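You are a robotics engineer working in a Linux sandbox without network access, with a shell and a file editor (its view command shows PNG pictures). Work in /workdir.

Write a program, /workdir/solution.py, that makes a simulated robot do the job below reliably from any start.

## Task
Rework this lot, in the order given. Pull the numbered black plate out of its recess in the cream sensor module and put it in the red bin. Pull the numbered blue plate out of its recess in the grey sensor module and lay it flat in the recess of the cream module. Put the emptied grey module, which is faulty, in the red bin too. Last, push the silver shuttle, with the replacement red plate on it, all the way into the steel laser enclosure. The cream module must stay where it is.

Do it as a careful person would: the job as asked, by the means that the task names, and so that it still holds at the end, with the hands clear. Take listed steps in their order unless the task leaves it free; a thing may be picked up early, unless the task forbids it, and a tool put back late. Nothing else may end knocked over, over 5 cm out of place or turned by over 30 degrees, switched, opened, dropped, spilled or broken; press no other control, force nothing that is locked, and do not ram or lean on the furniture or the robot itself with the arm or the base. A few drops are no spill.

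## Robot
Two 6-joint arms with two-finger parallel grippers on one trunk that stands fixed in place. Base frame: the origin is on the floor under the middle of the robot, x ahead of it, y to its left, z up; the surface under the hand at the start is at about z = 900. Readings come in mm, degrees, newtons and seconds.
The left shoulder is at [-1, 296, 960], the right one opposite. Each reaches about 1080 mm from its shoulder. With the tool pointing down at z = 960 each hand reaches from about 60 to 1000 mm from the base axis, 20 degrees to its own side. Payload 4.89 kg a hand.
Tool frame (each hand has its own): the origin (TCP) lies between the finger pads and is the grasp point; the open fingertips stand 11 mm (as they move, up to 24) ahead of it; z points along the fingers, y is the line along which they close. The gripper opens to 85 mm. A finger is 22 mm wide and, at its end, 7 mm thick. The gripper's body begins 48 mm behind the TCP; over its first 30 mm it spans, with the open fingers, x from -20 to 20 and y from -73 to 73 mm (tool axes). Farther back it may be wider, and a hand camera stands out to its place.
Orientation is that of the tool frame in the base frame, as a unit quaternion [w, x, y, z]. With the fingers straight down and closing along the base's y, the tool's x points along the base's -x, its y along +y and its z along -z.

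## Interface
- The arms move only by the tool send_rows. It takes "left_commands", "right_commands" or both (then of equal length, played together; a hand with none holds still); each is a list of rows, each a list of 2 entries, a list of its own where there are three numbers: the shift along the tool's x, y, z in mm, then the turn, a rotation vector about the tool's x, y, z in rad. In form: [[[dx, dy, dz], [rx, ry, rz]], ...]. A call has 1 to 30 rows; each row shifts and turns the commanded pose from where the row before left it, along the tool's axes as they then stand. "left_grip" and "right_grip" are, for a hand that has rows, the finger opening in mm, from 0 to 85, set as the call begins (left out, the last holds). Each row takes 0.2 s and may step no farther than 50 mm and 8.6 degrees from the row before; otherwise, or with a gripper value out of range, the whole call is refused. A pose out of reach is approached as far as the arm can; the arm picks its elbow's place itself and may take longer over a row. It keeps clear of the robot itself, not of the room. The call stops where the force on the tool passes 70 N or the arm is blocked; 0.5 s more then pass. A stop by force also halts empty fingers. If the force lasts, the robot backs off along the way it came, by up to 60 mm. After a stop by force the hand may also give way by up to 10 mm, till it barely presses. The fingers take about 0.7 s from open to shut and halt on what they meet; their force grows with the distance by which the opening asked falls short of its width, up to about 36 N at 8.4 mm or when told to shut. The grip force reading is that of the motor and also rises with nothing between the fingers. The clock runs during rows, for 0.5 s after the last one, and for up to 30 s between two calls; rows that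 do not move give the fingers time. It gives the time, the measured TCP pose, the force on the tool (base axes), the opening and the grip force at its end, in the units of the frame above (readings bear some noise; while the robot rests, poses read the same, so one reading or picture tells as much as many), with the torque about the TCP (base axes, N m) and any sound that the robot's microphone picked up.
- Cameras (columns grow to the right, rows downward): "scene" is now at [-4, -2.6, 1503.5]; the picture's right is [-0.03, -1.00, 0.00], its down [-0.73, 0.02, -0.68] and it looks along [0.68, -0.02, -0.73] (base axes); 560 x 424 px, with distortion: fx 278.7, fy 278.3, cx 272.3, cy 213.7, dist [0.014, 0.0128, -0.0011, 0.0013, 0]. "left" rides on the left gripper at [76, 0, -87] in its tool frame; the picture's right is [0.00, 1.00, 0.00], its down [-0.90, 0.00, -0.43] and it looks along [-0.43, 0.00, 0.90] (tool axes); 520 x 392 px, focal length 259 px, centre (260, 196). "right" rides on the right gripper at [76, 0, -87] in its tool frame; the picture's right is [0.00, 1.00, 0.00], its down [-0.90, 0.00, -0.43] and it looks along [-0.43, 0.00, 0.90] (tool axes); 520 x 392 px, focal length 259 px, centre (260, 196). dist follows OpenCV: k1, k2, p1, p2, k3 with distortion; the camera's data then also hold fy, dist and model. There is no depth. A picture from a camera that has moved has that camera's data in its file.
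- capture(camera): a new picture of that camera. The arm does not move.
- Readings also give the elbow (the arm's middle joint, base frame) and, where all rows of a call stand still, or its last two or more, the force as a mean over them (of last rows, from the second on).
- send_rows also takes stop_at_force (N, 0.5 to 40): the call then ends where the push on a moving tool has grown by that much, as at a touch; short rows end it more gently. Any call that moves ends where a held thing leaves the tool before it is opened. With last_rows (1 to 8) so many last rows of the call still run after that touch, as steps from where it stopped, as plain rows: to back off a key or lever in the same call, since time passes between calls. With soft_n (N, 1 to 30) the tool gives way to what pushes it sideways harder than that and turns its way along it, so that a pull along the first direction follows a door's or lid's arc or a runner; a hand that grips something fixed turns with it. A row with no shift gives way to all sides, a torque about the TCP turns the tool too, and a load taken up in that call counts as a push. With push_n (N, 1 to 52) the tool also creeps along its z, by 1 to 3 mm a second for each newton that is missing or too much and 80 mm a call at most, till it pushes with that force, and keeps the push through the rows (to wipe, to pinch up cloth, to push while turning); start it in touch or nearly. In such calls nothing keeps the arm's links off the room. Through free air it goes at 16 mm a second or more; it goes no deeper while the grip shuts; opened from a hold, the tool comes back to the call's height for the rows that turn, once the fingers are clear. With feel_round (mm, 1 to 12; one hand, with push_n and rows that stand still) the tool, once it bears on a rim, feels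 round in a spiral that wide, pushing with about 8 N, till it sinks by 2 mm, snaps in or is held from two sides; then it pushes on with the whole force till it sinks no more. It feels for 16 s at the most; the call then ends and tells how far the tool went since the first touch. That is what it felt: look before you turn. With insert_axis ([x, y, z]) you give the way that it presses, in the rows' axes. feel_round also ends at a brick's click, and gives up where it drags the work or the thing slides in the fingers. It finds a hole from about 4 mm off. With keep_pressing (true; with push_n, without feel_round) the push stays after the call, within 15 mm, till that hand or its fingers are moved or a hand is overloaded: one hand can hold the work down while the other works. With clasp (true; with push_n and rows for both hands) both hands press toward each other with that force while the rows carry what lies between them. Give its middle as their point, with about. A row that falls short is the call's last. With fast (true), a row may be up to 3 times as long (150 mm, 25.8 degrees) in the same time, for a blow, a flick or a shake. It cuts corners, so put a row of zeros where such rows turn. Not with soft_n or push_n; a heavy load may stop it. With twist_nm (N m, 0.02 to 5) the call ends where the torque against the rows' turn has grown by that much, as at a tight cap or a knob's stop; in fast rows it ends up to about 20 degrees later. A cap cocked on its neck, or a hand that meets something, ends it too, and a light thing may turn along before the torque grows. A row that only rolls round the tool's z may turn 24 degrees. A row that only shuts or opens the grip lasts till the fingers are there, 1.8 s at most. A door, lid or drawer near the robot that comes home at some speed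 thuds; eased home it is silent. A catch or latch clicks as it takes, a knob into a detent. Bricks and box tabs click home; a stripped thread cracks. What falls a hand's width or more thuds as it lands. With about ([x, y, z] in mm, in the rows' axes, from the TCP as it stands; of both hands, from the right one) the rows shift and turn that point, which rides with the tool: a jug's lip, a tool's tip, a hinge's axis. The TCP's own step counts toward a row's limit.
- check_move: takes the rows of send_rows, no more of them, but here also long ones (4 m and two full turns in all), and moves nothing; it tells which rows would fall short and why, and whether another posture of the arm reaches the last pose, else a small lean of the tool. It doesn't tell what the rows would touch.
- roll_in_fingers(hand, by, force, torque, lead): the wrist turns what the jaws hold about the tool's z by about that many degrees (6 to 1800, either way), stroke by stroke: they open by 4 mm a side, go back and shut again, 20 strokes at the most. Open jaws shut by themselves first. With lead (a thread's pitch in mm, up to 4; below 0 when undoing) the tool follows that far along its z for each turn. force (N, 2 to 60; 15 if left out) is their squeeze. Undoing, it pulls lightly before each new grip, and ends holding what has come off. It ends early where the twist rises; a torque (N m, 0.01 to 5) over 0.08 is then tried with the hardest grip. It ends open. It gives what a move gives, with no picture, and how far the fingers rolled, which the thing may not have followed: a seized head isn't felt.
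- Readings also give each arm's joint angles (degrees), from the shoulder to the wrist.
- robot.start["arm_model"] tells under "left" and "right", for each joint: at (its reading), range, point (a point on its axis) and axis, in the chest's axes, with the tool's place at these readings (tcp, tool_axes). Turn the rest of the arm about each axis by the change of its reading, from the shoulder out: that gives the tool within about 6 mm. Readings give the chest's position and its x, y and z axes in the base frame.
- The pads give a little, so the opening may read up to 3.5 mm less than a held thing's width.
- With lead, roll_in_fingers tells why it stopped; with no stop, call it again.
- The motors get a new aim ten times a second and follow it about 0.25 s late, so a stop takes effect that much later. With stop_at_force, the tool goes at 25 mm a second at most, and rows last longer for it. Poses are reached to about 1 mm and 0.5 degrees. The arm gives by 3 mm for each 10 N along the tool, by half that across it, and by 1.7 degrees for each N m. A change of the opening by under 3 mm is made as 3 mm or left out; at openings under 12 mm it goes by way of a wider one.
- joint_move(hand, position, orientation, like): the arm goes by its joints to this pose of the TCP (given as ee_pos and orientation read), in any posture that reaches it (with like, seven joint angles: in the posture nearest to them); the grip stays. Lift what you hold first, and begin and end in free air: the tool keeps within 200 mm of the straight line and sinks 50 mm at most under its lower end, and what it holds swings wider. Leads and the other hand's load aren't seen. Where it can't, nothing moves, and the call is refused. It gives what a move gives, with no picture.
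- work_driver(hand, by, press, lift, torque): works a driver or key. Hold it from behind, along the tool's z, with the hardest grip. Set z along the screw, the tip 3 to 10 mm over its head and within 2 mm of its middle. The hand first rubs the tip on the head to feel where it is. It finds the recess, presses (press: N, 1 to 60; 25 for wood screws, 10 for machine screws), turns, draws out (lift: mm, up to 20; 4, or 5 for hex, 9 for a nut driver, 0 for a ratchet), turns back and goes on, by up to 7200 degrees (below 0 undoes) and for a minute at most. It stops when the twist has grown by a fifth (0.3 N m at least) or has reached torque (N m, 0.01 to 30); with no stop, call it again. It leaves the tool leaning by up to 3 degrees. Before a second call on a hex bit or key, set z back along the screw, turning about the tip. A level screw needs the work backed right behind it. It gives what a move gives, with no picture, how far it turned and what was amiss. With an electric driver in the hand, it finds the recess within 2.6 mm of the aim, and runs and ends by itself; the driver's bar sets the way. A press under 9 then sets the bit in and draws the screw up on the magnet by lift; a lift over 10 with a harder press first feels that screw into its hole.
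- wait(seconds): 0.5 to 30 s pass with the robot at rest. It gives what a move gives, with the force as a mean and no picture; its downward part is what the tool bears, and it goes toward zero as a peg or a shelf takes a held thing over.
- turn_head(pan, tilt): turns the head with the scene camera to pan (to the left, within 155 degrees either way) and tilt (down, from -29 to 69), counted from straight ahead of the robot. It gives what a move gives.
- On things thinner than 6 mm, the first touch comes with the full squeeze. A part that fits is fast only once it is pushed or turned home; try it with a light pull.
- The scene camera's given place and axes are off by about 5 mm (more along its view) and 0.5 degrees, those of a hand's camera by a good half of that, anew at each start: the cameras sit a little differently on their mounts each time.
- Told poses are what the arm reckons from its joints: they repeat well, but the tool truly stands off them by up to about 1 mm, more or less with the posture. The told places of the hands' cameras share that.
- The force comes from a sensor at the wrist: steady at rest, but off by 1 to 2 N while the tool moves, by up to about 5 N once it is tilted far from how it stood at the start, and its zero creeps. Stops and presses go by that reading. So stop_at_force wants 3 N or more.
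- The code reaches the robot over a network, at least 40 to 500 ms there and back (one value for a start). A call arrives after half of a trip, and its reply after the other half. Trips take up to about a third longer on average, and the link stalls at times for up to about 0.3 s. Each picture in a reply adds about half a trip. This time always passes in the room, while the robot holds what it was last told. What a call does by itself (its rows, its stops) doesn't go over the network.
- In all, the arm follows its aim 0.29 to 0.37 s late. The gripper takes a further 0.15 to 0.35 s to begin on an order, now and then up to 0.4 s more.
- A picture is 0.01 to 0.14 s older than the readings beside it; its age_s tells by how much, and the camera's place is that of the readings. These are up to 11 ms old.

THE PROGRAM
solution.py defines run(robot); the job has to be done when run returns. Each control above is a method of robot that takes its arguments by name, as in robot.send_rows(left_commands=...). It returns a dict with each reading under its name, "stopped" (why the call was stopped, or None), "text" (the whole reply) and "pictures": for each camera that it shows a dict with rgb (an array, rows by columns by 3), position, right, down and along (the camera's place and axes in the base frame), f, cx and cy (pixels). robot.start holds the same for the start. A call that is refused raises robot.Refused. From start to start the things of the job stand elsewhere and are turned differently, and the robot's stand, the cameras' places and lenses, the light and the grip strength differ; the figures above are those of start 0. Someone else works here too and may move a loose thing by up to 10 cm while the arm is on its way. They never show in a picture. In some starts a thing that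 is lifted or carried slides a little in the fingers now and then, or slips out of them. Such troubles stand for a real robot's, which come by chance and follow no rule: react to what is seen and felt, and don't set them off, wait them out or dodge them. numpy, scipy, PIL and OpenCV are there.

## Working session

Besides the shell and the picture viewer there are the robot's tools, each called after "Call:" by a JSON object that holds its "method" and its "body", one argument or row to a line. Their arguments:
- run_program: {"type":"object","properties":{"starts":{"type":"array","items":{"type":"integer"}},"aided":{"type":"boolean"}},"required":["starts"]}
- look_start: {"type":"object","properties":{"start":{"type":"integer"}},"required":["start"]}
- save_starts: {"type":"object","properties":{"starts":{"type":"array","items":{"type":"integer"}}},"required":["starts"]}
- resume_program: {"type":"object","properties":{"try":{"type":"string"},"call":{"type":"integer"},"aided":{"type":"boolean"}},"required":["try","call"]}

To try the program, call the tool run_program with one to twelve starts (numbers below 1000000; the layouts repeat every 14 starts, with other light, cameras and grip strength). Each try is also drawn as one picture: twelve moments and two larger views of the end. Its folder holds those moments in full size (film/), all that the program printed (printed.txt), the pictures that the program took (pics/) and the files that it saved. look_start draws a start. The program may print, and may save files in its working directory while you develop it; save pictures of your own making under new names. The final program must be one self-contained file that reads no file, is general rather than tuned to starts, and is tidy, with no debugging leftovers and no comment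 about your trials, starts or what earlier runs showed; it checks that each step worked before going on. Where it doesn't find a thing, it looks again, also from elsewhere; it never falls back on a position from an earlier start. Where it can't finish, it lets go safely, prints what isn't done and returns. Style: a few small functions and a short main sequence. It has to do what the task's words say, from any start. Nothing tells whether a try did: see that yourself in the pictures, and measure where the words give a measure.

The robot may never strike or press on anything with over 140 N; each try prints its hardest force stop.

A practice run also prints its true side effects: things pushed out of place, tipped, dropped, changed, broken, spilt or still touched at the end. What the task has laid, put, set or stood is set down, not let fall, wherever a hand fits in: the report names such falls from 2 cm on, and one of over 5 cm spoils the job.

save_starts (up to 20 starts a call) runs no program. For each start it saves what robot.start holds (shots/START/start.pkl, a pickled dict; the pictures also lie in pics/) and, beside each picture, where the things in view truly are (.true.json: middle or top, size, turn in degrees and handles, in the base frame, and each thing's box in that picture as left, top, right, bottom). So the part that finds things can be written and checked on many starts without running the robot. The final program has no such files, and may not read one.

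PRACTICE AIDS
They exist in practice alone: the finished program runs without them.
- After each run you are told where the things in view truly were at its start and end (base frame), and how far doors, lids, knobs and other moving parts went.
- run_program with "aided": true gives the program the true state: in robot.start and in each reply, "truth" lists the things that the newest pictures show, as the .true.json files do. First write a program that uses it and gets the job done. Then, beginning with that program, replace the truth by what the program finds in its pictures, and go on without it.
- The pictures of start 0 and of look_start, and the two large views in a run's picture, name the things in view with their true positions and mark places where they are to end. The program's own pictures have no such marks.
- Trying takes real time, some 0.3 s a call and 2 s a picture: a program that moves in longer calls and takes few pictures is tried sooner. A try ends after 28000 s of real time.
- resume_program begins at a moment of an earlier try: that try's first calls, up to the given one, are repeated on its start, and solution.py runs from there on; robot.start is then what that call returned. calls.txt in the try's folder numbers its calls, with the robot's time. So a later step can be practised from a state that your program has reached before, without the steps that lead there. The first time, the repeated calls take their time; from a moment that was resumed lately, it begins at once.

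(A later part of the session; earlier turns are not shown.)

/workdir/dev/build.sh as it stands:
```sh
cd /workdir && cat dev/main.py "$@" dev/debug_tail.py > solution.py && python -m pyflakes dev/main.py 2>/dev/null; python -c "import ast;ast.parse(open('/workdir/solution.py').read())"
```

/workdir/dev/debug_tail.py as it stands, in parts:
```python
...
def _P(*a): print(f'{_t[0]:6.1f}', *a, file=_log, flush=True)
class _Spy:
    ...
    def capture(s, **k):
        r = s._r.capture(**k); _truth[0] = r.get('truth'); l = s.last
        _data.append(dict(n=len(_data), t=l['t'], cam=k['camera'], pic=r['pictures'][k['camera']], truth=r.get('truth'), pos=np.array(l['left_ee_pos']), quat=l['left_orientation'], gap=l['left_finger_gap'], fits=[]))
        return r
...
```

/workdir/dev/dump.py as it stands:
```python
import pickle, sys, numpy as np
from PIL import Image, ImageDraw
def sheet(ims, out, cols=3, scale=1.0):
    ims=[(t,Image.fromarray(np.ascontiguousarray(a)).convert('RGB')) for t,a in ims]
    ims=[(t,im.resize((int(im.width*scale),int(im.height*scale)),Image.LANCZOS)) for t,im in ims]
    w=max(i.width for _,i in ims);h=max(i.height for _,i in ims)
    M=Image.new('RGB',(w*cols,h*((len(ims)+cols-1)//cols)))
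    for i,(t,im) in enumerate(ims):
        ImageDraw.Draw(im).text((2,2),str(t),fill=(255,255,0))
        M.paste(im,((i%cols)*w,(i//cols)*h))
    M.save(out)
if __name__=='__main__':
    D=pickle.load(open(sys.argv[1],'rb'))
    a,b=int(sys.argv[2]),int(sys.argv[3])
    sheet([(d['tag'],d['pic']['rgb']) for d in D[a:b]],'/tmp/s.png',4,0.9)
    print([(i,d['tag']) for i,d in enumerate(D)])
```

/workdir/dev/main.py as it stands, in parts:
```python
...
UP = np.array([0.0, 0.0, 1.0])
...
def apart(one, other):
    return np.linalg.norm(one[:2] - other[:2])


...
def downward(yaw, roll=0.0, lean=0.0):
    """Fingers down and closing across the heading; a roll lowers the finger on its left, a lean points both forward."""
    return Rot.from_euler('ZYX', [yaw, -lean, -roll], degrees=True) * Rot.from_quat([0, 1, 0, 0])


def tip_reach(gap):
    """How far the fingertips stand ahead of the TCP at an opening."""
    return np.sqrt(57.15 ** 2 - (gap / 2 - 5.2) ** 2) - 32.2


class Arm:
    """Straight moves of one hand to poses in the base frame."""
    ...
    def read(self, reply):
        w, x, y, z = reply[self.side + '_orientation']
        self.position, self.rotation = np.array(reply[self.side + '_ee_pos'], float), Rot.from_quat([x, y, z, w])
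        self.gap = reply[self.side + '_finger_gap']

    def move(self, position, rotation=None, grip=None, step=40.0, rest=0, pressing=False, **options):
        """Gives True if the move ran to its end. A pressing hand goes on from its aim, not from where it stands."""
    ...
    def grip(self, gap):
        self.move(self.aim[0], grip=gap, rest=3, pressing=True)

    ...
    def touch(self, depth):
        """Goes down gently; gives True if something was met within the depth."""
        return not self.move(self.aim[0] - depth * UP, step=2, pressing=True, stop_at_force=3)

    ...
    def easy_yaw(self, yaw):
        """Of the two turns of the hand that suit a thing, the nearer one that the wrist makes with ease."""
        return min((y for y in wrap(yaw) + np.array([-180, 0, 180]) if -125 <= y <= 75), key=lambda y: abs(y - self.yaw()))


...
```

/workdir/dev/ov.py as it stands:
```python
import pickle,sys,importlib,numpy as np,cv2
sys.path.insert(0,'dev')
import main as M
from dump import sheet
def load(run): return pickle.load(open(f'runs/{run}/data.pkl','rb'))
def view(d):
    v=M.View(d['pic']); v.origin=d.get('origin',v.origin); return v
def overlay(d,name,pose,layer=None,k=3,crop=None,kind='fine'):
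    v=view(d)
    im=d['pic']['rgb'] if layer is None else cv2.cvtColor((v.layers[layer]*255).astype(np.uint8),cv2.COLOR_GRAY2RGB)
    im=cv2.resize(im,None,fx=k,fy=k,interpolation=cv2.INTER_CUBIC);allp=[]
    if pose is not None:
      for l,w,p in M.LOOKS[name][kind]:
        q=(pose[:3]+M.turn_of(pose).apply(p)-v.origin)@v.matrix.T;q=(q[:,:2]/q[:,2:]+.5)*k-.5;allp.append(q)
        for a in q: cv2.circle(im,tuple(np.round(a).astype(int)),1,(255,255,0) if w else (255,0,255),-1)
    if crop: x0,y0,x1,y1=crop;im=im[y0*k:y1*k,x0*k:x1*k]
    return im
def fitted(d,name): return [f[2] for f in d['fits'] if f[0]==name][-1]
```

```bash
cd /workdir; python - <<'E'
import sys; sys.path.insert(0,'dev')
from ov import *
E=load('021_start104')
sheet([(n,E[n]['pic']['rgb']) for n in (35,10,15)],'/tmp/a.png',3,1.3)
E
```

```text
(no output)
```

View /tmp/a.png

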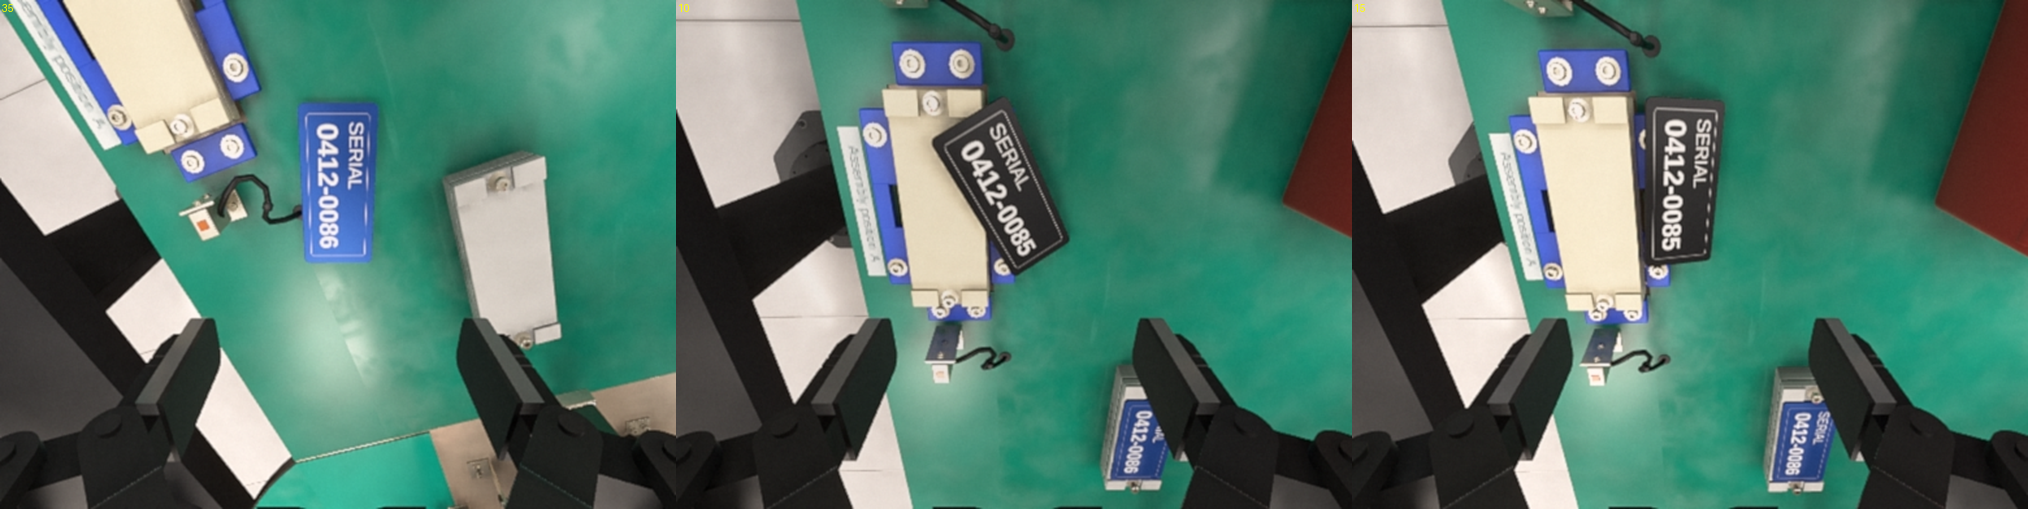

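Call:
{"method": "resume_program", "body": {
  "try": "021_start105",
  "call": 66,
  "aided": true
}}

```text
start 105: the program ran to its end; ended at 440 s after 232 calls; force stops 0; side effects: none; picture: runs/022_start105/film.png
truly, at the start (base frame, mm): marked plate middle [475.0, 301.0, 923.0], turned -90.0 degrees; reject bin middle [702.0, 280.0, 945.0], turned 167.0 degrees; marked plate middle [640.0, 80.0, 925.0], turned -90.0 degrees; recess of the cream module top [475.0, 301.0, 922.0], turned -90.0 degrees; sensor module middle [640.0, 80.0, 913.0], turned -90.0 degrees; marking shuttle middle [661.0, -184.0, 948.0], slid to 150.0 (shut 0.0, open 150.0); sensor module middle [475.0, 301.0, 911.0], turned -90.0 degrees; left lid screw of the cream module middle [475.0, 365.0, 928.0], turned to 0.0 degrees (shut 0.0, open 1800.0); right lid screw of the cream module middle [475.0, 237.0, 928.0], turned to 0.0 degrees (shut 0.0, open 1800.0); laser shutter middle [664.0, -281.0, 1098.0], slid to 99.2 (shut 0.0, open 100.0); blue slotted tray middle [647.0, 617.0, 930.0], turned -90.0 degrees; left lid screw of the grey module middle [640.0, 144.0, 930.0], turned to 0.0 degrees (shut 0.0, open 1800.0); black feed box middle [729.0, 637.0, 935.0], turned -90.0 degrees; blank plate middle [660.0, -220.0, 955.0], turned -90.0 degrees; right lid screw of the grey module middle [640.0, 16.0, 930.0], turned to 0.0 degrees (shut 0.0, open 1800.0)
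truly, at the end (base frame, mm): marked plate middle [538.0, 150.0, 901.0], turned -114.0 degrees; reject bin middle [707.0, 283.0, 945.0], turned 167.0 degrees; marked plate middle [640.0, 80.0, 925.0], turned -90.0 degrees; recess of the cream module top [475.0, 301.0, 922.0], turned -90.0 degrees; sensor module middle [640.0, 80.0, 913.0], turned -90.0 degrees; marking shuttle middle [661.0, -184.0, 948.0], slid to 150.0 (shut 0.0, open 150.0); sensor module middle [475.0, 301.0, 911.0], turned -90.0 degrees; left lid screw of the grey module middle [640.0, 144.0, 930.0], turned to 0.0 degrees (shut 0.0, open 1800.0); right lid screw of the cream module middle [475.0, 237.0, 928.0], turned to 0.0 degrees (shut 0.0, open 1800.0); right lid screw of the grey module middle [640.0, 16.0, 930.0], turned to 0.0 degrees (shut 0.0, open 1800.0); blank plate middle [660.0, -220.0, 955.0], turned -90.0 degrees
truly, parts that move: marking shuttle slides from 0 (shut) to 150 (open) mm: 150 at the start, 150 to 150 on the way, 150 at the end; left lid screw of the cream module turns from 0 (shut) to 1800 (open) degrees: 0 at the start, 0 to 0 on the way, 0 at the end; right lid screw of the cream module turns from 0 (shut) to 1800 (open) degrees: 0 at the start, 0 to 0 on the way, 0 at the end; laser shutter slides from 0 (shut) to 100 (open) mm: 99.2 at the start, 99.2 to 99.2 on the way, 99.2 at the end; left lid screw of the grey module turns from 0 (shut) to 1800 (open) degrees: 0 at the start, 0 to 0 on the way, 0 at the end; right lid screw of the grey module turns from 0 (shut) to 1800 (open) degrees: 0 at the start, 0 to 0 on the way, 0 at the end; left screw shank of the grey module slides from 0 (shut) to 4 (open) mm: 0 at the start, 0 to 0 on the way, 0 at the end
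{(0, 0, 40, 5): '---', (0, 0, 0, 5): '---', (0, 4, 40, 5): '---', (0, 4, 0, 5): '---', (0, 0, 40, 1): '+--', (8, 0, 40, 5): 'oo-', (25, 0, 40, 5): '---', (45, 0, 40, 5): '---', (0, -1.2, 40, 5): '---', (0, 0, 43, 5): '---'}
```

```bash
cd /workdir; grep -v "stop" runs/022_start105/log.txt | cut -c8-140 | sort
```

```text
(0, -1.2, 40, 5) z 928.1 929.5 F -0.2 gaps 40.1 40.1 40.1 
(0, -1.2, 40, 5) z 928.2 929.8 F 0.4 gaps 40.3 40.3 40.3 
(0, -1.2, 40, 5) z 928.7 930.0 F -0.1 gaps 40.8 40.8 40.8 
(0, 0, 0, 5) z 919.6 921.3 F 5.0 gaps 49.9 8.9 8.9 
(0, 0, 0, 5) z 927.8 927.8 F -0.4 gaps 0.0 0.0 0.0 
(0, 0, 0, 5) z 928.8 928.6 F 0.1 gaps 0.0 0.0 0.0 
(0, 0, 40, 1) z 919.7 921.4 F 4.4 gaps 49.9 49.9 49.9 z -20.8 tilt 0 -> z -20.0 tilt 1
(0, 0, 40, 1) z 927.9 928.6 F 0.0 gaps 40.1 40.1 40.1 
(0, 0, 40, 1) z 929.5 929.5 F 0.3 gaps 40.1 40.1 40.1 
(0, 0, 40, 5) z 919.6 921.2 F 4.2 gaps 49.9 40.3 40.3 
(0, 0, 40, 5) z 929.0 929.1 F 0.1 gaps 40.1 40.1 40.1 
(0, 0, 40, 5) z 929.1 929.6 F -0.1 gaps 40.3 40.3 40.3 
(0, 0, 43, 5) z 928.3 928.4 F 0.7 gaps 43.7 43.7 43.7 
(0, 0, 43, 5) z 928.7 928.8 F -0.1 gaps 43.7 43.7 43.7 
(0, 0, 43, 5) z 928.8 928.8 F 0.2 gaps 42.7 43.2 43.2 
(0, 4, 0, 5) z 919.6 921.3 F 13.8 gaps 49.9 39.1 39.1 
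(0, 4, 0, 5) z 929.0 927.0 F 6.6 gaps 0.0 0.0 0.0 
(0, 4, 0, 5) z 929.2 926.9 F 4.2 gaps 0.0 0.0 0.0 
(0, 4, 40, 5) z 919.8 921.2 F 12.0 gaps 49.9 39.6 39.6 
(0, 4, 40, 5) z 928.3 925.8 F 1.4 gaps 40.1 40.1 40.1 
(0, 4, 40, 5) z 928.9 925.6 F 0.8 gaps 40.8 40.8 40.8 
(25, 0, 40, 5) z 928.4 928.6 F -0.2 gaps 40.3 40.3 40.3 
(25, 0, 40, 5) z 931.1 931.0 F -0.2 gaps 39.6 39.6 39.6 
(25, 0, 40, 5) z 931.1 931.7 F -0.9 gaps 40.1 40.1 40.1 
(45, 0, 40, 5) z 929.0 929.0 F -0.9 gaps 39.6 39.6 39.6 
(45, 0, 40, 5) z 929.0 929.0 F -1.0 gaps 40.1 40.1 40.1 
(45, 0, 40, 5) z 930.6 930.8 F -1.0 gaps 40.3 40.3 40.3 
(8, 0, 40, 5) z 920.5 922.5 F 4.3 gaps 49.9 49.9 40.3 z -22.2 tilt 0 -> z -39.7 tilt 0
(8, 0, 40, 5) z 920.9 922.7 F 3.8 gaps 49.9 49.9 40.1 z -21.5 tilt 0 -> z -45.7 tilt 0
(8, 0, 40, 5) z 929.8 930.1 F -0.3 gaps 40.1 40.1 40.1 
```

```bash
cd /workdir; cat > dev/x_pinch.py <<'E'

def run(robot):
    arm = Arm(robot, 'left')
    def plate():
        T = robot.capture(camera='left')['truth']
        return min([t for t in T if t['name'] == 'marked plate'], key=lambda t: np.linalg.norm(arm.position - t['centre']))
    c = np.array([550, 151, 901.]); yaw = -85; home = np.array([510, 30.])
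    def drag(c, yaw):
        arm.move([c[0], c[1], 950], downward(yaw), grip=58, rest=3); arm.move([c[0], c[1], 926]); arm.touch(15); arm.grip(44)
        if c[1] > 100: arm.move([c[0], 60, arm.aim[0][2] + 1], step=10, pressing=True)
        arm.move([*home, 921], downward(-90), step=10, pressing=True); arm.grip(58)
        return np.array([*home, 901]), -90
    c, yaw = drag(c, yaw)
    variants = [(0, 0, 40, 5), (0, 0, 40, 1), (0, 4, 40, 1), (0, 0, 0, 1), (0, -1.5, 40, 1), (0, 0, 44, 1), (3, 0, 40, 1), (10, 0, 40, 1), (-4, 0, 40, 1)]
    res = {v: '' for v in variants}
    for rep in range(4):
        for v in variants:
            lean, press, gap, step = v
            arm.move([c[0], c[1], 950], downward(yaw), grip=58, rest=1)
            t = plate(); c = np.array(t['centre'], float); yaw = arm.easy_yaw(t['yaw'])
            if apart(c, home) > 25: c, yaw = drag(c, yaw)
            R = downward(yaw, lean=lean); low = R.apply([-11 * np.sign(lean), 0, tip_reach(58)])
            arm.move(np.array([c[0], c[1], 908]) - low, R, rest=1); arm.touch(15); z0 = arm.position[2]
            if press: arm.move(arm.aim[0] - press * UP, step=3, pressing=True)
            arm.grip(gap); g1 = arm.gap; z1 = arm.position[2]; F = robot.last['left_ft_force'][2]; G = robot.last['left_gripper_force']
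            arm.move([*arm.aim[0][:2], z0 + 6], step=step, pressing=True)
            arm.move([*arm.aim[0][:2], z0 + 20], step=5, pressing=True); g2 = arm.gap; info = ''
            if g2 > 47.5:
                t = plate(); info = f"z {t['centre'][2] - arm.position[2]:.1f} tilt {t['tilt']}"
                arm.move(arm.position + [-30, 0, 0], step=25); arm.move(arm.position + [30, 0, 0], rest=10, step=25)
                t = plate(); info += f" -> z {t['centre'][2] - arm.position[2]:.1f} tilt {t['tilt']}"
            ok = arm.gap > 47.5
            res[v] += '+' if ok else 'o' if g2 > 47.5 else '-'
            _P(v, 'z', round(z0, 1), round(z1, 1), 'F', F, 'G', G, 'gaps', g1, g2, arm.gap, info)
            if ok: arm.touch(25)
            arm.grip(58)
    print(res)
E
sh dev/build.sh dev/x_pinch.py
```

```text
(no output)
```

Call:
{"method": "resume_program", "body": {
  "try": "021_start105",
  "call": 66,
  "aided": true
}}

```text
start 105: the program ran to its end; ended at 691 s after 398 calls; force stops 0; side effects: none; picture: runs/023_start105/film.png
truly, at the start (base frame, mm): marked plate middle [475.0, 301.0, 923.0], turned -90.0 degrees; reject bin middle [702.0, 280.0, 945.0], turned 167.0 degrees; marked plate middle [640.0, 80.0, 925.0], turned -90.0 degrees; recess of the cream module top [475.0, 301.0, 922.0], turned -90.0 degrees; sensor module middle [640.0, 80.0, 913.0], turned -90.0 degrees; marking shuttle middle [661.0, -184.0, 948.0], slid to 150.0 (shut 0.0, open 150.0); sensor module middle [475.0, 301.0, 911.0], turned -90.0 degrees; left lid screw of the cream module middle [475.0, 365.0, 928.0], turned to 0.0 degrees (shut 0.0, open 1800.0); right lid screw of the cream module middle [475.0, 237.0, 928.0], turned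 to 0.0 degrees (shut 0.0, open 1800.0); laser shutter middle [664.0, -281.0, 1098.0], slid to 99.2 (shut 0.0, open 100.0); blue slotted tray middle [647.0, 617.0, 930.0], turned -90.0 degrees; left lid screw of the grey module middle [640.0, 144.0, 930.0], turned to 0.0 degrees (shut 0.0, open 1800.0); black feed box middle [729.0, 637.0, 935.0], turned -90.0 degrees; blank plate middle [660.0, -220.0, 955.0], turned -90.0 degrees; right lid screw of the grey module middle [640.0, 16.0, 930.0], turned to 0.0 degrees (shut 0.0, open 1800.0)
truly, at the end (base frame, mm): marked plate middle [511.0, 34.0, 901.0], turned -92.0 degrees; reject bin middle [702.0, 280.0, 945.0], turned 167.0 degrees; marked plate middle [640.0, 80.0, 925.0], turned -90.0 degrees; recess of the cream module top [475.0, 301.0, 922.0], turned -90.0 degrees; sensor module middle [640.0, 80.0, 913.0], turned -90.0 degrees; marking shuttle middle [661.0, -184.0, 948.0], slid to 150.0 (shut 0.0, open 150.0); sensor module middle [475.0, 301.0, 911.0], turned -90.0 degrees; right lid screw of the grey module middle [640.0, 16.0, 930.0], turned to 0.0 degrees (shut 0.0, open 1800.0); right screw shank of the grey module middle [640.0, 16.0, 921.0], slid to 0.0 (shut 0.0, open 4.0); blank plate middle [660.0, -220.0, 955.0], turned -90.0 degrees; laser shutter middle [664.0, -281.0, 1098.0], slid to 99.2 (shut 0.0, open 100.0)
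truly, parts that move: marking shuttle slides from 0 (shut) to 150 (open) mm: 150 at the start, 150 to 150 on the way, 150 at the end; left lid screw of the cream module turns from 0 (shut) to 1800 (open) degrees: 0 at the start, 0 to 0 on the way, 0 at the end; right lid screw of the cream module turns from 0 (shut) to 1800 (open) degrees: 0 at the start, 0 to 0 on the way, 0 at the end; laser shutter slides from 0 (shut) to 100 (open) mm: 99.2 at the start, 99.2 to 99.2 on the way, 99.2 at the end; left lid screw of the grey module turns from 0 (shut) to 1800 (open) degrees: 0 at the start, 0 to 0 on the way, 0 at the end; right lid screw of the grey module turns from 0 (shut) to 1800 (open) degrees: 0 at the start, 0 to 0 on the way, 0 at the end; right screw shank of the grey module slides from 0 (shut) to 4 (open) mm: 0 at the start, 0 to 0 on the way, 0 at the end
{(0, 0, 40, 5): '----', (0, 0, 40, 1): '++-+', (0, 4, 40, 1): 'o+--', (0, 0, 0, 1): '++++', (0, -1.5, 40, 1): '-+-+', (0, 0, 44, 1): '----', (3, 0, 40, 1): '--+-', (10, 0, 40, 1): '++++', (-4, 0, 40, 1): '-+-+'}
```

```bash
cd /workdir; grep -v "stop" runs/023_start105/log.txt | cut -c8-140 | sort
```

```text
(-4, 0, 40, 1) z 920.1 922.0 F 4.2 G 20.8 gaps 49.9 39.6 39.6 
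(-4, 0, 40, 1) z 920.1 922.0 F 4.3 G 19.7 gaps 49.9 49.9 49.9 z -21.3 tilt 0 -> z -21.1 tilt 0
(-4, 0, 40, 1) z 920.2 922.1 F 4.6 G 20.6 gaps 49.9 49.9 49.9 z -20.4 tilt 1 -> z -21.2 tilt 1
(-4, 0, 40, 1) z 920.2 922.2 F 5.2 G 20.0 gaps 49.9 40.1 40.1 
(0, -1.5, 40, 1) z 919.1 921.5 F 2.6 G 20.9 gaps 49.9 49.9 49.9 z -20.8 tilt 0 -> z -20.7 tilt 0
(0, -1.5, 40, 1) z 919.4 921.2 F 3.3 G 20.8 gaps 49.9 39.6 39.6 
(0, -1.5, 40, 1) z 919.6 921.2 F 2.6 G 20.2 gaps 49.9 49.9 49.9 z -20.2 tilt 0 -> z -20.3 tilt 0
(0, -1.5, 40, 1) z 919.6 925.0 F 10.0 G 2.9 gaps 42.0 41.3 41.3 
(0, 0, 0, 1) z 919.3 921.4 F 5.2 G 21.9 gaps 49.9 49.9 49.9 z -20.4 tilt 0 -> z -20.6 tilt 0
(0, 0, 0, 1) z 919.6 921.2 F 4.9 G 22.1 gaps 49.9 49.9 49.9 z -20.2 tilt 0 -> z -20.4 tilt 0
(0, 0, 0, 1) z 919.6 921.3 F 4.8 G 21.5 gaps 49.9 49.9 49.9 z -20.5 tilt 0 -> z -20.7 tilt 0
(0, 0, 0, 1) z 919.7 921.1 F 5.4 G 21.6 gaps 49.9 49.9 49.9 z -20.4 tilt 0 -> z -20.7 tilt 0
(0, 0, 40, 1) z 919.5 921.2 F 4.0 G 20.2 gaps 49.9 49.9 49.9 z -20.6 tilt 0 -> z -20.5 tilt 0
(0, 0, 40, 1) z 919.7 921.2 F 4.2 G 20.6 gaps 49.9 49.9 49.9 z -20.5 tilt 0 -> z -20.6 tilt 0
(0, 0, 40, 1) z 919.7 921.4 F 4.4 G 20.7 gaps 49.9 40.1 40.1 
(0, 0, 40, 1) z 919.7 921.4 F 5.0 G 20.1 gaps 49.9 49.9 49.9 z -20.7 tilt 0 -> z -20.3 tilt 0
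(0, 0, 40, 5) z 919.5 921.1 F 4.7 G 20.6 gaps 49.9 40.1 40.1 
(0, 0, 40, 5) z 919.5 921.2 F 4.9 G 20.4 gaps 49.9 40.1 40.1 
(0, 0, 40, 5) z 919.5 921.3 F 4.8 G 20.1 gaps 49.9 40.1 40.1 
(0, 0, 40, 5) z 919.8 921.1 F 2.9 G 20.4 gaps 49.9 39.6 39.6 
(0, 0, 44, 1) z 919.4 921.2 F 4.2 G 11.9 gaps 49.9 43.9 43.9 
(0, 0, 44, 1) z 919.6 921.2 F 4.0 G 12.2 gaps 49.9 43.7 43.7 
(0, 0, 44, 1) z 919.6 921.3 F 5.4 G 12.8 gaps 49.9 43.7 43.7 
(0, 0, 44, 1) z 919.7 921.3 F 4.6 G 12.4 gaps 49.9 43.9 43.9 
(0, 4, 40, 1) z 919.2 921.3 F 13.9 G 21.2 gaps 49.9 49.9 39.6 z -20.1 tilt 0 -> z -38.8 tilt 0
(0, 4, 40, 1) z 919.5 921.2 F 14.1 G 20.5 gaps 49.9 39.6 39.6 
(0, 4, 40, 1) z 919.6 921.1 F 13.9 G 21.5 gaps 49.9 49.9 49.9 z -20.5 tilt 0 -> z -20.1 tilt 0
(0, 4, 40, 1) z 919.7 921.2 F 11.6 G 17.9 gaps 49.9 41.3 41.3 
(10, 0, 40, 1) z 920.8 922.8 F 3.8 G 19.0 gaps 49.9 49.9 49.9 z -23.0 tilt 1 -> z -22.8 tilt 1
(10, 0, 40, 1) z 921.2 922.9 F 3.5 G 19.2 gaps 49.9 49.9 49.9 z -21.5 tilt 0 -> z -21.8 tilt 0
(10, 0, 40, 1) z 921.2 923.0 F 3.7 G 19.4 gaps 49.9 49.9 49.9 z -22.9 tilt 1 -> z -23.1 tilt 1
(10, 0, 40, 1) z 921.4 922.8 F 4.1 G 20.3 gaps 49.9 49.9 49.9 z -22.1 tilt 0 -> z -22.4 tilt 0
(3, 0, 40, 1) z 920.1 922.1 F 4.0 G 20.4 gaps 49.9 40.1 40.1 
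(3, 0, 40, 1) z 920.1 925.0 F 10.2 G 8.8 gaps 43.9 40.1 40.1 
(3, 0, 40, 1) z 920.1 925.4 F 12.4 G 3.5 gaps 42.5 40.3 40.3 
(3, 0, 40, 1) z 920.4 922.0 F 4.8 G 20.0 gaps 49.9 49.9 49.9 z -20.4 tilt 0 -> z -21.2 tilt 0
```

```bash
cd /workdir; python - <<'E'
s=open('dev/x_pinch.py').read()
import re
s=re.sub(r"variants = \[.*\]\n","variants = [(0, 0, 0, 1), (0, 0, 0, .5), (10, 0, 0, 1), (10, 0, 0, .5), (18, 0, 0, 1), (10, 2, 0, 1)]\n",s)
s=s.replace("range(4)","range(6)")
s=s.replace("arm.move(arm.position + [-30, 0, 0], step=25); arm.move(arm.position + [30, 0, 0], rest=10, step=25)","q = arm.position.copy(); arm.move(q + [0, 0, 40], step=20); arm.move(q + [-50, 0, 40], step=25); arm.move(q, rest=20, step=25)")
open('dev/x_pinch.py','w').write(s)
E
sh dev/build.sh dev/x_pinch.py
```

```text
(no output)
```

Call:
{"method": "resume_program", "body": {
  "try": "021_start105",
  "call": 66,
  "aided": true
}}

```text
start 105: the program ran to its end; ended at 917 s after 499 calls; force stops 0; side effects: none; picture: runs/024_start105/film.png
truly, at the start (base frame, mm): marked plate middle [475.0, 301.0, 923.0], turned -90.0 degrees; reject bin middle [702.0, 280.0, 945.0], turned 167.0 degrees; marked plate middle [640.0, 80.0, 925.0], turned -90.0 degrees; recess of the cream module top [475.0, 301.0, 922.0], turned -90.0 degrees; sensor module middle [640.0, 80.0, 913.0], turned -90.0 degrees; marking shuttle middle [661.0, -184.0, 948.0], slid to 150.0 (shut 0.0, open 150.0); sensor module middle [475.0, 301.0, 911.0], turned -90.0 degrees; left lid screw of the cream module middle [475.0, 365.0, 928.0], turned to 0.0 degrees (shut 0.0, open 1800.0); right lid screw of the cream module middle [475.0, 237.0, 928.0], turned to 0.0 degrees (shut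 0.0, open 1800.0); laser shutter middle [664.0, -281.0, 1098.0], slid to 99.2 (shut 0.0, open 100.0); blue slotted tray middle [647.0, 617.0, 930.0], turned -90.0 degrees; left lid screw of the grey module middle [640.0, 144.0, 930.0], turned to 0.0 degrees (shut 0.0, open 1800.0); black feed box middle [729.0, 637.0, 935.0], turned -90.0 degrees; blank plate middle [660.0, -220.0, 955.0], turned -90.0 degrees; right lid screw of the grey module middle [640.0, 16.0, 930.0], turned to 0.0 degrees (shut 0.0, open 1800.0)
truly, at the end (base frame, mm): marked plate middle [453.0, 35.0, 901.0], turned -89.0 degrees; reject bin middle [702.0, 280.0, 945.0], turned 167.0 degrees; marked plate middle [640.0, 80.0, 925.0], turned -90.0 degrees; recess of the cream module top [475.0, 301.0, 922.0], turned -90.0 degrees; sensor module middle [640.0, 80.0, 913.0], turned -90.0 degrees; marking shuttle middle [661.0, -184.0, 948.0], slid to 150.0 (shut 0.0, open 150.0); sensor module middle [475.0, 301.0, 911.0], turned -90.0 degrees; right lid screw of the grey module middle [640.0, 16.0, 930.0], turned to 0.0 degrees (shut 0.0, open 1800.0); right screw shank of the grey module middle [640.0, 16.0, 921.0], slid to 0.0 (shut 0.0, open 4.0); blank plate middle [660.0, -220.0, 955.0], turned -90.0 degrees; laser shutter middle [664.0, -281.0, 1098.0], slid to 99.2 (shut 0.0, open 100.0)
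truly, parts that move: marking shuttle slides from 0 (shut) to 150 (open) mm: 150 at the start, 150 to 150 on the way, 150 at the end; left lid screw of the cream module turns from 0 (shut) to 1800 (open) degrees: 0 at the start, 0 to 0 on the way, 0 at the end; right lid screw of the cream module turns from 0 (shut) to 1800 (open) degrees: 0 at the start, 0 to 0 on the way, 0 at the end; laser shutter slides from 0 (shut) to 100 (open) mm: 99.2 at the start, 99.2 to 99.2 on the way, 99.2 at the end; left lid screw of the grey module turns from 0 (shut) to 1800 (open) degrees: 0 at the start, 0 to 0 on the way, 0 at the end; right lid screw of the grey module turns from 0 (shut) to 1800 (open) degrees: 0 at the start, 0 to 0 on the way, 0 at the end; right screw shank of the grey module slides from 0 (shut) to 4 (open) mm: 0 at the start, 0 to 0 on the way, 0 at the end
{(0, 0, 0, 1): '++o+++', (0, 0, 0, 0.5): '+o++--', (10, 0, 0, 1): '++++++', (10, 0, 0, 0.5): 'o+++++', (18, 0, 0, 1): '++o+o+', (10, 2, 0, 1): '++-++o'}
```

```bash
cd /workdir; grep -v "stop" runs/024_start105/log.txt | cut -c8-140 | sort | sed 's/ z 9[0-9.]* / /; s/gaps//'
```

```text
(0, 0, 0, 0.5) 921.3 F 5.2 G 22.2  49.9 49.9 49.9 z -20.8 tilt 0 -> z -20.3 tilt 0
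(0, 0, 0, 0.5) 921.2 F 5.4 G 20.6  49.9 49.9 49.9 z -20.4 tilt 0 -> z -20.9 tilt 0
(0, 0, 0, 0.5) 921.3 F 5.4 G 22.0  49.9 48.0 0.0 z -38.5 tilt 0 -> z -38.4 tilt 0
(0, 0, 0, 0.5) 921.4 F 5.3 G 21.2  49.9 0.0 0.0 
(0, 0, 0, 0.5) 921.5 F 4.8 G 21.2  49.9 0.0 0.0 
(0, 0, 0, 0.5) 921.3 F 5.2 G 21.8  49.9 49.9 49.9 z -20.6 tilt 0 -> z -20.5 tilt 1
(0, 0, 0, 1) 921.4 F 5.2 G 21.6  49.9 49.9 49.9 z -20.7 tilt 0 -> z -20.5 tilt 0
(0, 0, 0, 1) 921.1 F 4.8 G 21.9  49.9 49.9 49.9 z -20.3 tilt 0 -> z -20.7 tilt 0
(0, 0, 0, 1) 921.2 F 5.0 G 21.8  49.9 49.9 0.0 z -20.8 tilt 0 -> z -38.8 tilt 0
(0, 0, 0, 1) 921.3 F 5.3 G 21.8  49.9 49.9 49.9 z -20.9 tilt 0 -> z -20.1 tilt 0
(0, 0, 0, 1) 921.2 F 5.4 G 21.6  49.9 49.9 49.9 z -20.6 tilt 0 -> z -20.4 tilt 0
(0, 0, 0, 1) 921.3 F 5.4 G 21.8  49.9 49.9 49.9 z -20.0 tilt 0 -> z -20.6 tilt 0
(10, 0, 0, 0.5) 922.7 F 5.4 G 21.9  49.9 49.9 49.9 z -21.9 tilt 0 -> z -22.8 tilt 0
(10, 0, 0, 0.5) 923.0 F 4.8 G 22.1  49.9 49.9 38.9 z -23.2 tilt 3 -> z -39.6 tilt 0
(10, 0, 0, 0.5) 922.8 F 4.3 G 21.8  49.9 49.9 49.9 z -22.8 tilt 0 -> z -22.0 tilt 0
(10, 0, 0, 0.5) 922.8 F 5.1 G 21.5  49.9 49.9 49.9 z -22.2 tilt 1 -> z -23.0 tilt 1
(10, 0, 0, 0.5) 922.9 F 4.9 G 21.2  49.9 49.9 49.9 z -23.1 tilt 1 -> z -22.5 tilt 2
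(10, 0, 0, 0.5) 922.7 F 5.1 G 20.3  49.9 49.9 49.9 z -22.5 tilt 0 -> z -21.8 tilt 0
(10, 0, 0, 1) 922.8 F 4.7 G 21.7  49.9 49.9 49.9 z -24.0 tilt 4 -> z -23.5 tilt 3
(10, 0, 0, 1) 922.8 F 5.0 G 21.2  49.9 49.9 49.9 z -23.0 tilt 2 -> z -23.0 tilt 2
(10, 0, 0, 1) 923.2 F 4.9 G 21.8  49.9 49.9 49.9 z -22.0 tilt 1 -> z -22.2 tilt 0
(10, 0, 0, 1) 922.7 F 4.5 G 21.6  49.9 49.9 49.9 z -21.7 tilt 0 -> z -22.5 tilt 0
(10, 0, 0, 1) 922.8 F 4.9 G 22.1  49.9 49.9 49.9 z -22.2 tilt 0 -> z -22.4 tilt 0
(10, 0, 0, 1) 923.0 F 5.1 G 21.4  49.9 49.9 49.9 z -23.2 tilt 1 -> z -22.2 tilt 1
(10, 2, 0, 1) 922.9 F 10.0 G 19.4  49.9 49.9 49.9 z -22.4 tilt 0 -> z -22.2 tilt 1
(10, 2, 0, 1) 922.9 F 9.5 G 21.4  49.9 49.9 49.9 z -22.1 tilt 1 -> z -22.4 tilt 1
(10, 2, 0, 1) 922.8 F 9.5 G 19.1  49.9 49.9 49.9 z -23.2 tilt 1 -> z -23.3 tilt 1
(10, 2, 0, 1) 922.9 F 9.4 G 19.1  49.9 49.9 49.9 z -22.5 tilt 1 -> z -22.8 tilt 1
(10, 2, 0, 1) 922.7 F 9.3 G 19.8  49.9 49.9 0.0 z -21.9 tilt 0 -> z -39.4 tilt 0
(10, 2, 0, 1) 928.1 F 13.8 G 12.5  0.0 0.0 0.0 
(18, 0, 0, 1) 923.6 F 4.5 G 20.5  49.9 49.9 49.9 z -23.8 tilt 1 -> z -23.1 tilt 1
(18, 0, 0, 1) 923.6 F 4.9 G 21.6  49.9 49.9 49.9 z -22.9 tilt 0 -> z -22.8 tilt 0
(18, 0, 0, 1) 923.6 F 5.0 G 21.1  49.9 49.9 35.5 z -24.0 tilt 3 -> z -40.9 tilt 0
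(18, 0, 0, 1) 923.6 F 4.9 G 21.8  49.9 49.9 49.9 z -23.9 tilt 1 -> z -23.8 tilt 2
(18, 0, 0, 1) 923.6 F 5.1 G 21.3  49.9 49.9 49.9 z -23.7 tilt 1 -> z -23.2 tilt 1
(18, 0, 0, 1) 923.8 F 5.3 G 21.8  49.9 49.9 0.0 z -23.1 tilt 1 -> z -41.6 tilt 0
```

```bash
cd /workdir; python - <<'E'
import sys; sys.path.insert(0,'dev')
from ov import *
E=load('021_start101')
print([t for t in E[14]['truth'] if 'marked' in t['name']])
v=view(E[14])
g=lambda l: cv2.cvtColor((v.layers[l]*255).astype(np.uint8),cv2.COLOR_GRAY2RGB)
sheet([(14,E[14]['pic']['rgb']),('black',g('black')),(16,E[16]['pic']['rgb'])],'/tmp/a.png',3,1.2)
E
```

```text
[{'name': 'marked plate', 'centre': [650.0, 183.0, 901.0], 'size': [110.0, 50.0, 3.0], 'yaw': -115.0, 'tilt': 180, 'foot_top_z': [900.0, 903.0]}, {'name': 'marked plate', 'centre': [586.0, 20.0, 925.0], 'size': [110.0, 50.0, 3.0], 'yaw': -90.0, 'tilt': 0, 'foot_top_z': [924.0, 927.0]}]
```

View /tmp/a.png

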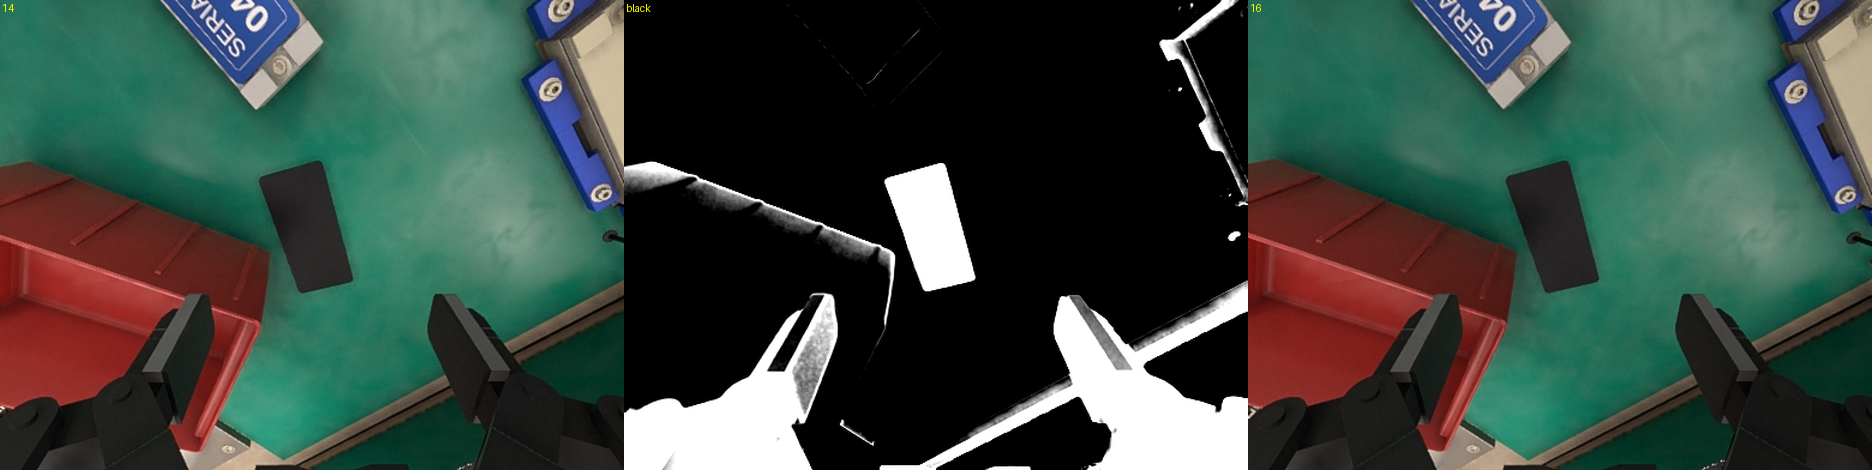

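```bash
cd /workdir; awk '$1>82 && $1<256' runs/021_start104/log.txt | grep "stop\|fit black" | sed -E 's/ score.*err/ err/; s/ +/ /g' | cut -c1-110
```

```text
 82.5 #11 fit black plate [518.3 209.7 919.7 114.9 -11.3 17.3] err [ 0.3 -0.3 -0.8] yaw -0.1 tilt 20
 92.1 stop touch [519.1 209.3 941.0] gap 58.4 F [-0.5, -0.5, 0.5]
 99.2 #12 fit black plate [537.0 223.8 910.8 95.6 -0.9 20.4] err [-0.0 -0.2 -0.7] yaw -0.4 tilt 19
 101.4 #13 fit black plate [537.0 224.0 911.8 95.5 -1.5 20.8] err [ 0.0 -0.0 0.3] yaw -0.5 tilt 19
 112.0 stop touch [533.8 298.4 924.1] gap 0.0 F [-0.1, -0.4, -0.1]
 123.2 #14 fit black plate [556.6 83.5 903.7 94.9 -1.5 9.3] err [-0.4 0.5 1.2] yaw -0.1 tilt 0
 134.0 stop touch [557.8 84.2 919.3] gap 58.4 F [-0.1, -1.0, 0.7]
 144.7 #15 fit black plate [532.2 215.6 906.3 -94.0 -4.4 -15.7] err [ 0.2 0.6 -5.2] yaw -0.0 tilt 19
 156.4 stop touch [541.1 288.3 924.0] gap 0.0 F [-0.2, 0.2, 0.4]
 158.9 stop touch [541.1 278.8 925.2] gap 0.0 F [-0.1, 1.4, -0.4]
 162.4 #16 fit black plate [536.4 214.3 909.7 -96.0 0.5 -19.2] err [ 0.4 0.3 -0.8] yaw -0.0 tilt 17
 173.3 stop touch [548.3 287.2 923.9] gap 0.0 F [-0.7, -0.3, -0.3]
 175.8 stop touch [547.7 277.8 924.9] gap 0.0 F [1.0, 2.9, -0.8]
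 179.3 #17 fit black plate [539.1 213.3 908.9 -96.0 -0.0 -13.4] err [0.1 0.3 0.4] yaw 0.0 tilt 11
 190.3 stop touch [540.8 286.9 924.1] gap 0.0 F [0.0, -0.6, -0.1]
 192.8 stop touch [540.4 278.3 925.4] gap 0.0 F [0.6, 2.5, -0.7]
 196.4 #18 fit black plate [540.0 214.2 908.6 84.8 0.0 13.5] err [-0.0 0.2 0.1] yaw -0.2 tilt 11
 207.7 stop touch [539.6 288.3 924.2] gap 0.0 F [-0.5, -0.5, 0.5]
 210.4 stop touch [540.1 279.0 925.1] gap 0.0 F [-0.1, 1.1, -1.1]
 213.9 #19 fit black plate [541.6 213.9 908.5 87.1 -0.9 14.7] err [-0.4 0.9 -0.0] yaw 0.1 tilt 11
 225.1 stop touch [539.2 289.1 924.0] gap 0.0 F [0.3, -0.8, 0.1]
 237.3 #20 fit black plate [551.6 119.7 902.3 95.7 -1.3 3.4] err [-0.4 0.7 -0.2] yaw -0.3 tilt 0
 239.7 #21 fit black plate [551.4 119.1 901.2 95.7 0.7 0.5] err [-0.6 0.1 -1.3] yaw -0.3 tilt 0
 250.8 stop touch [537.3 191.8 924.1] gap 0.0 F [0.8, -0.9, -0.1]
```

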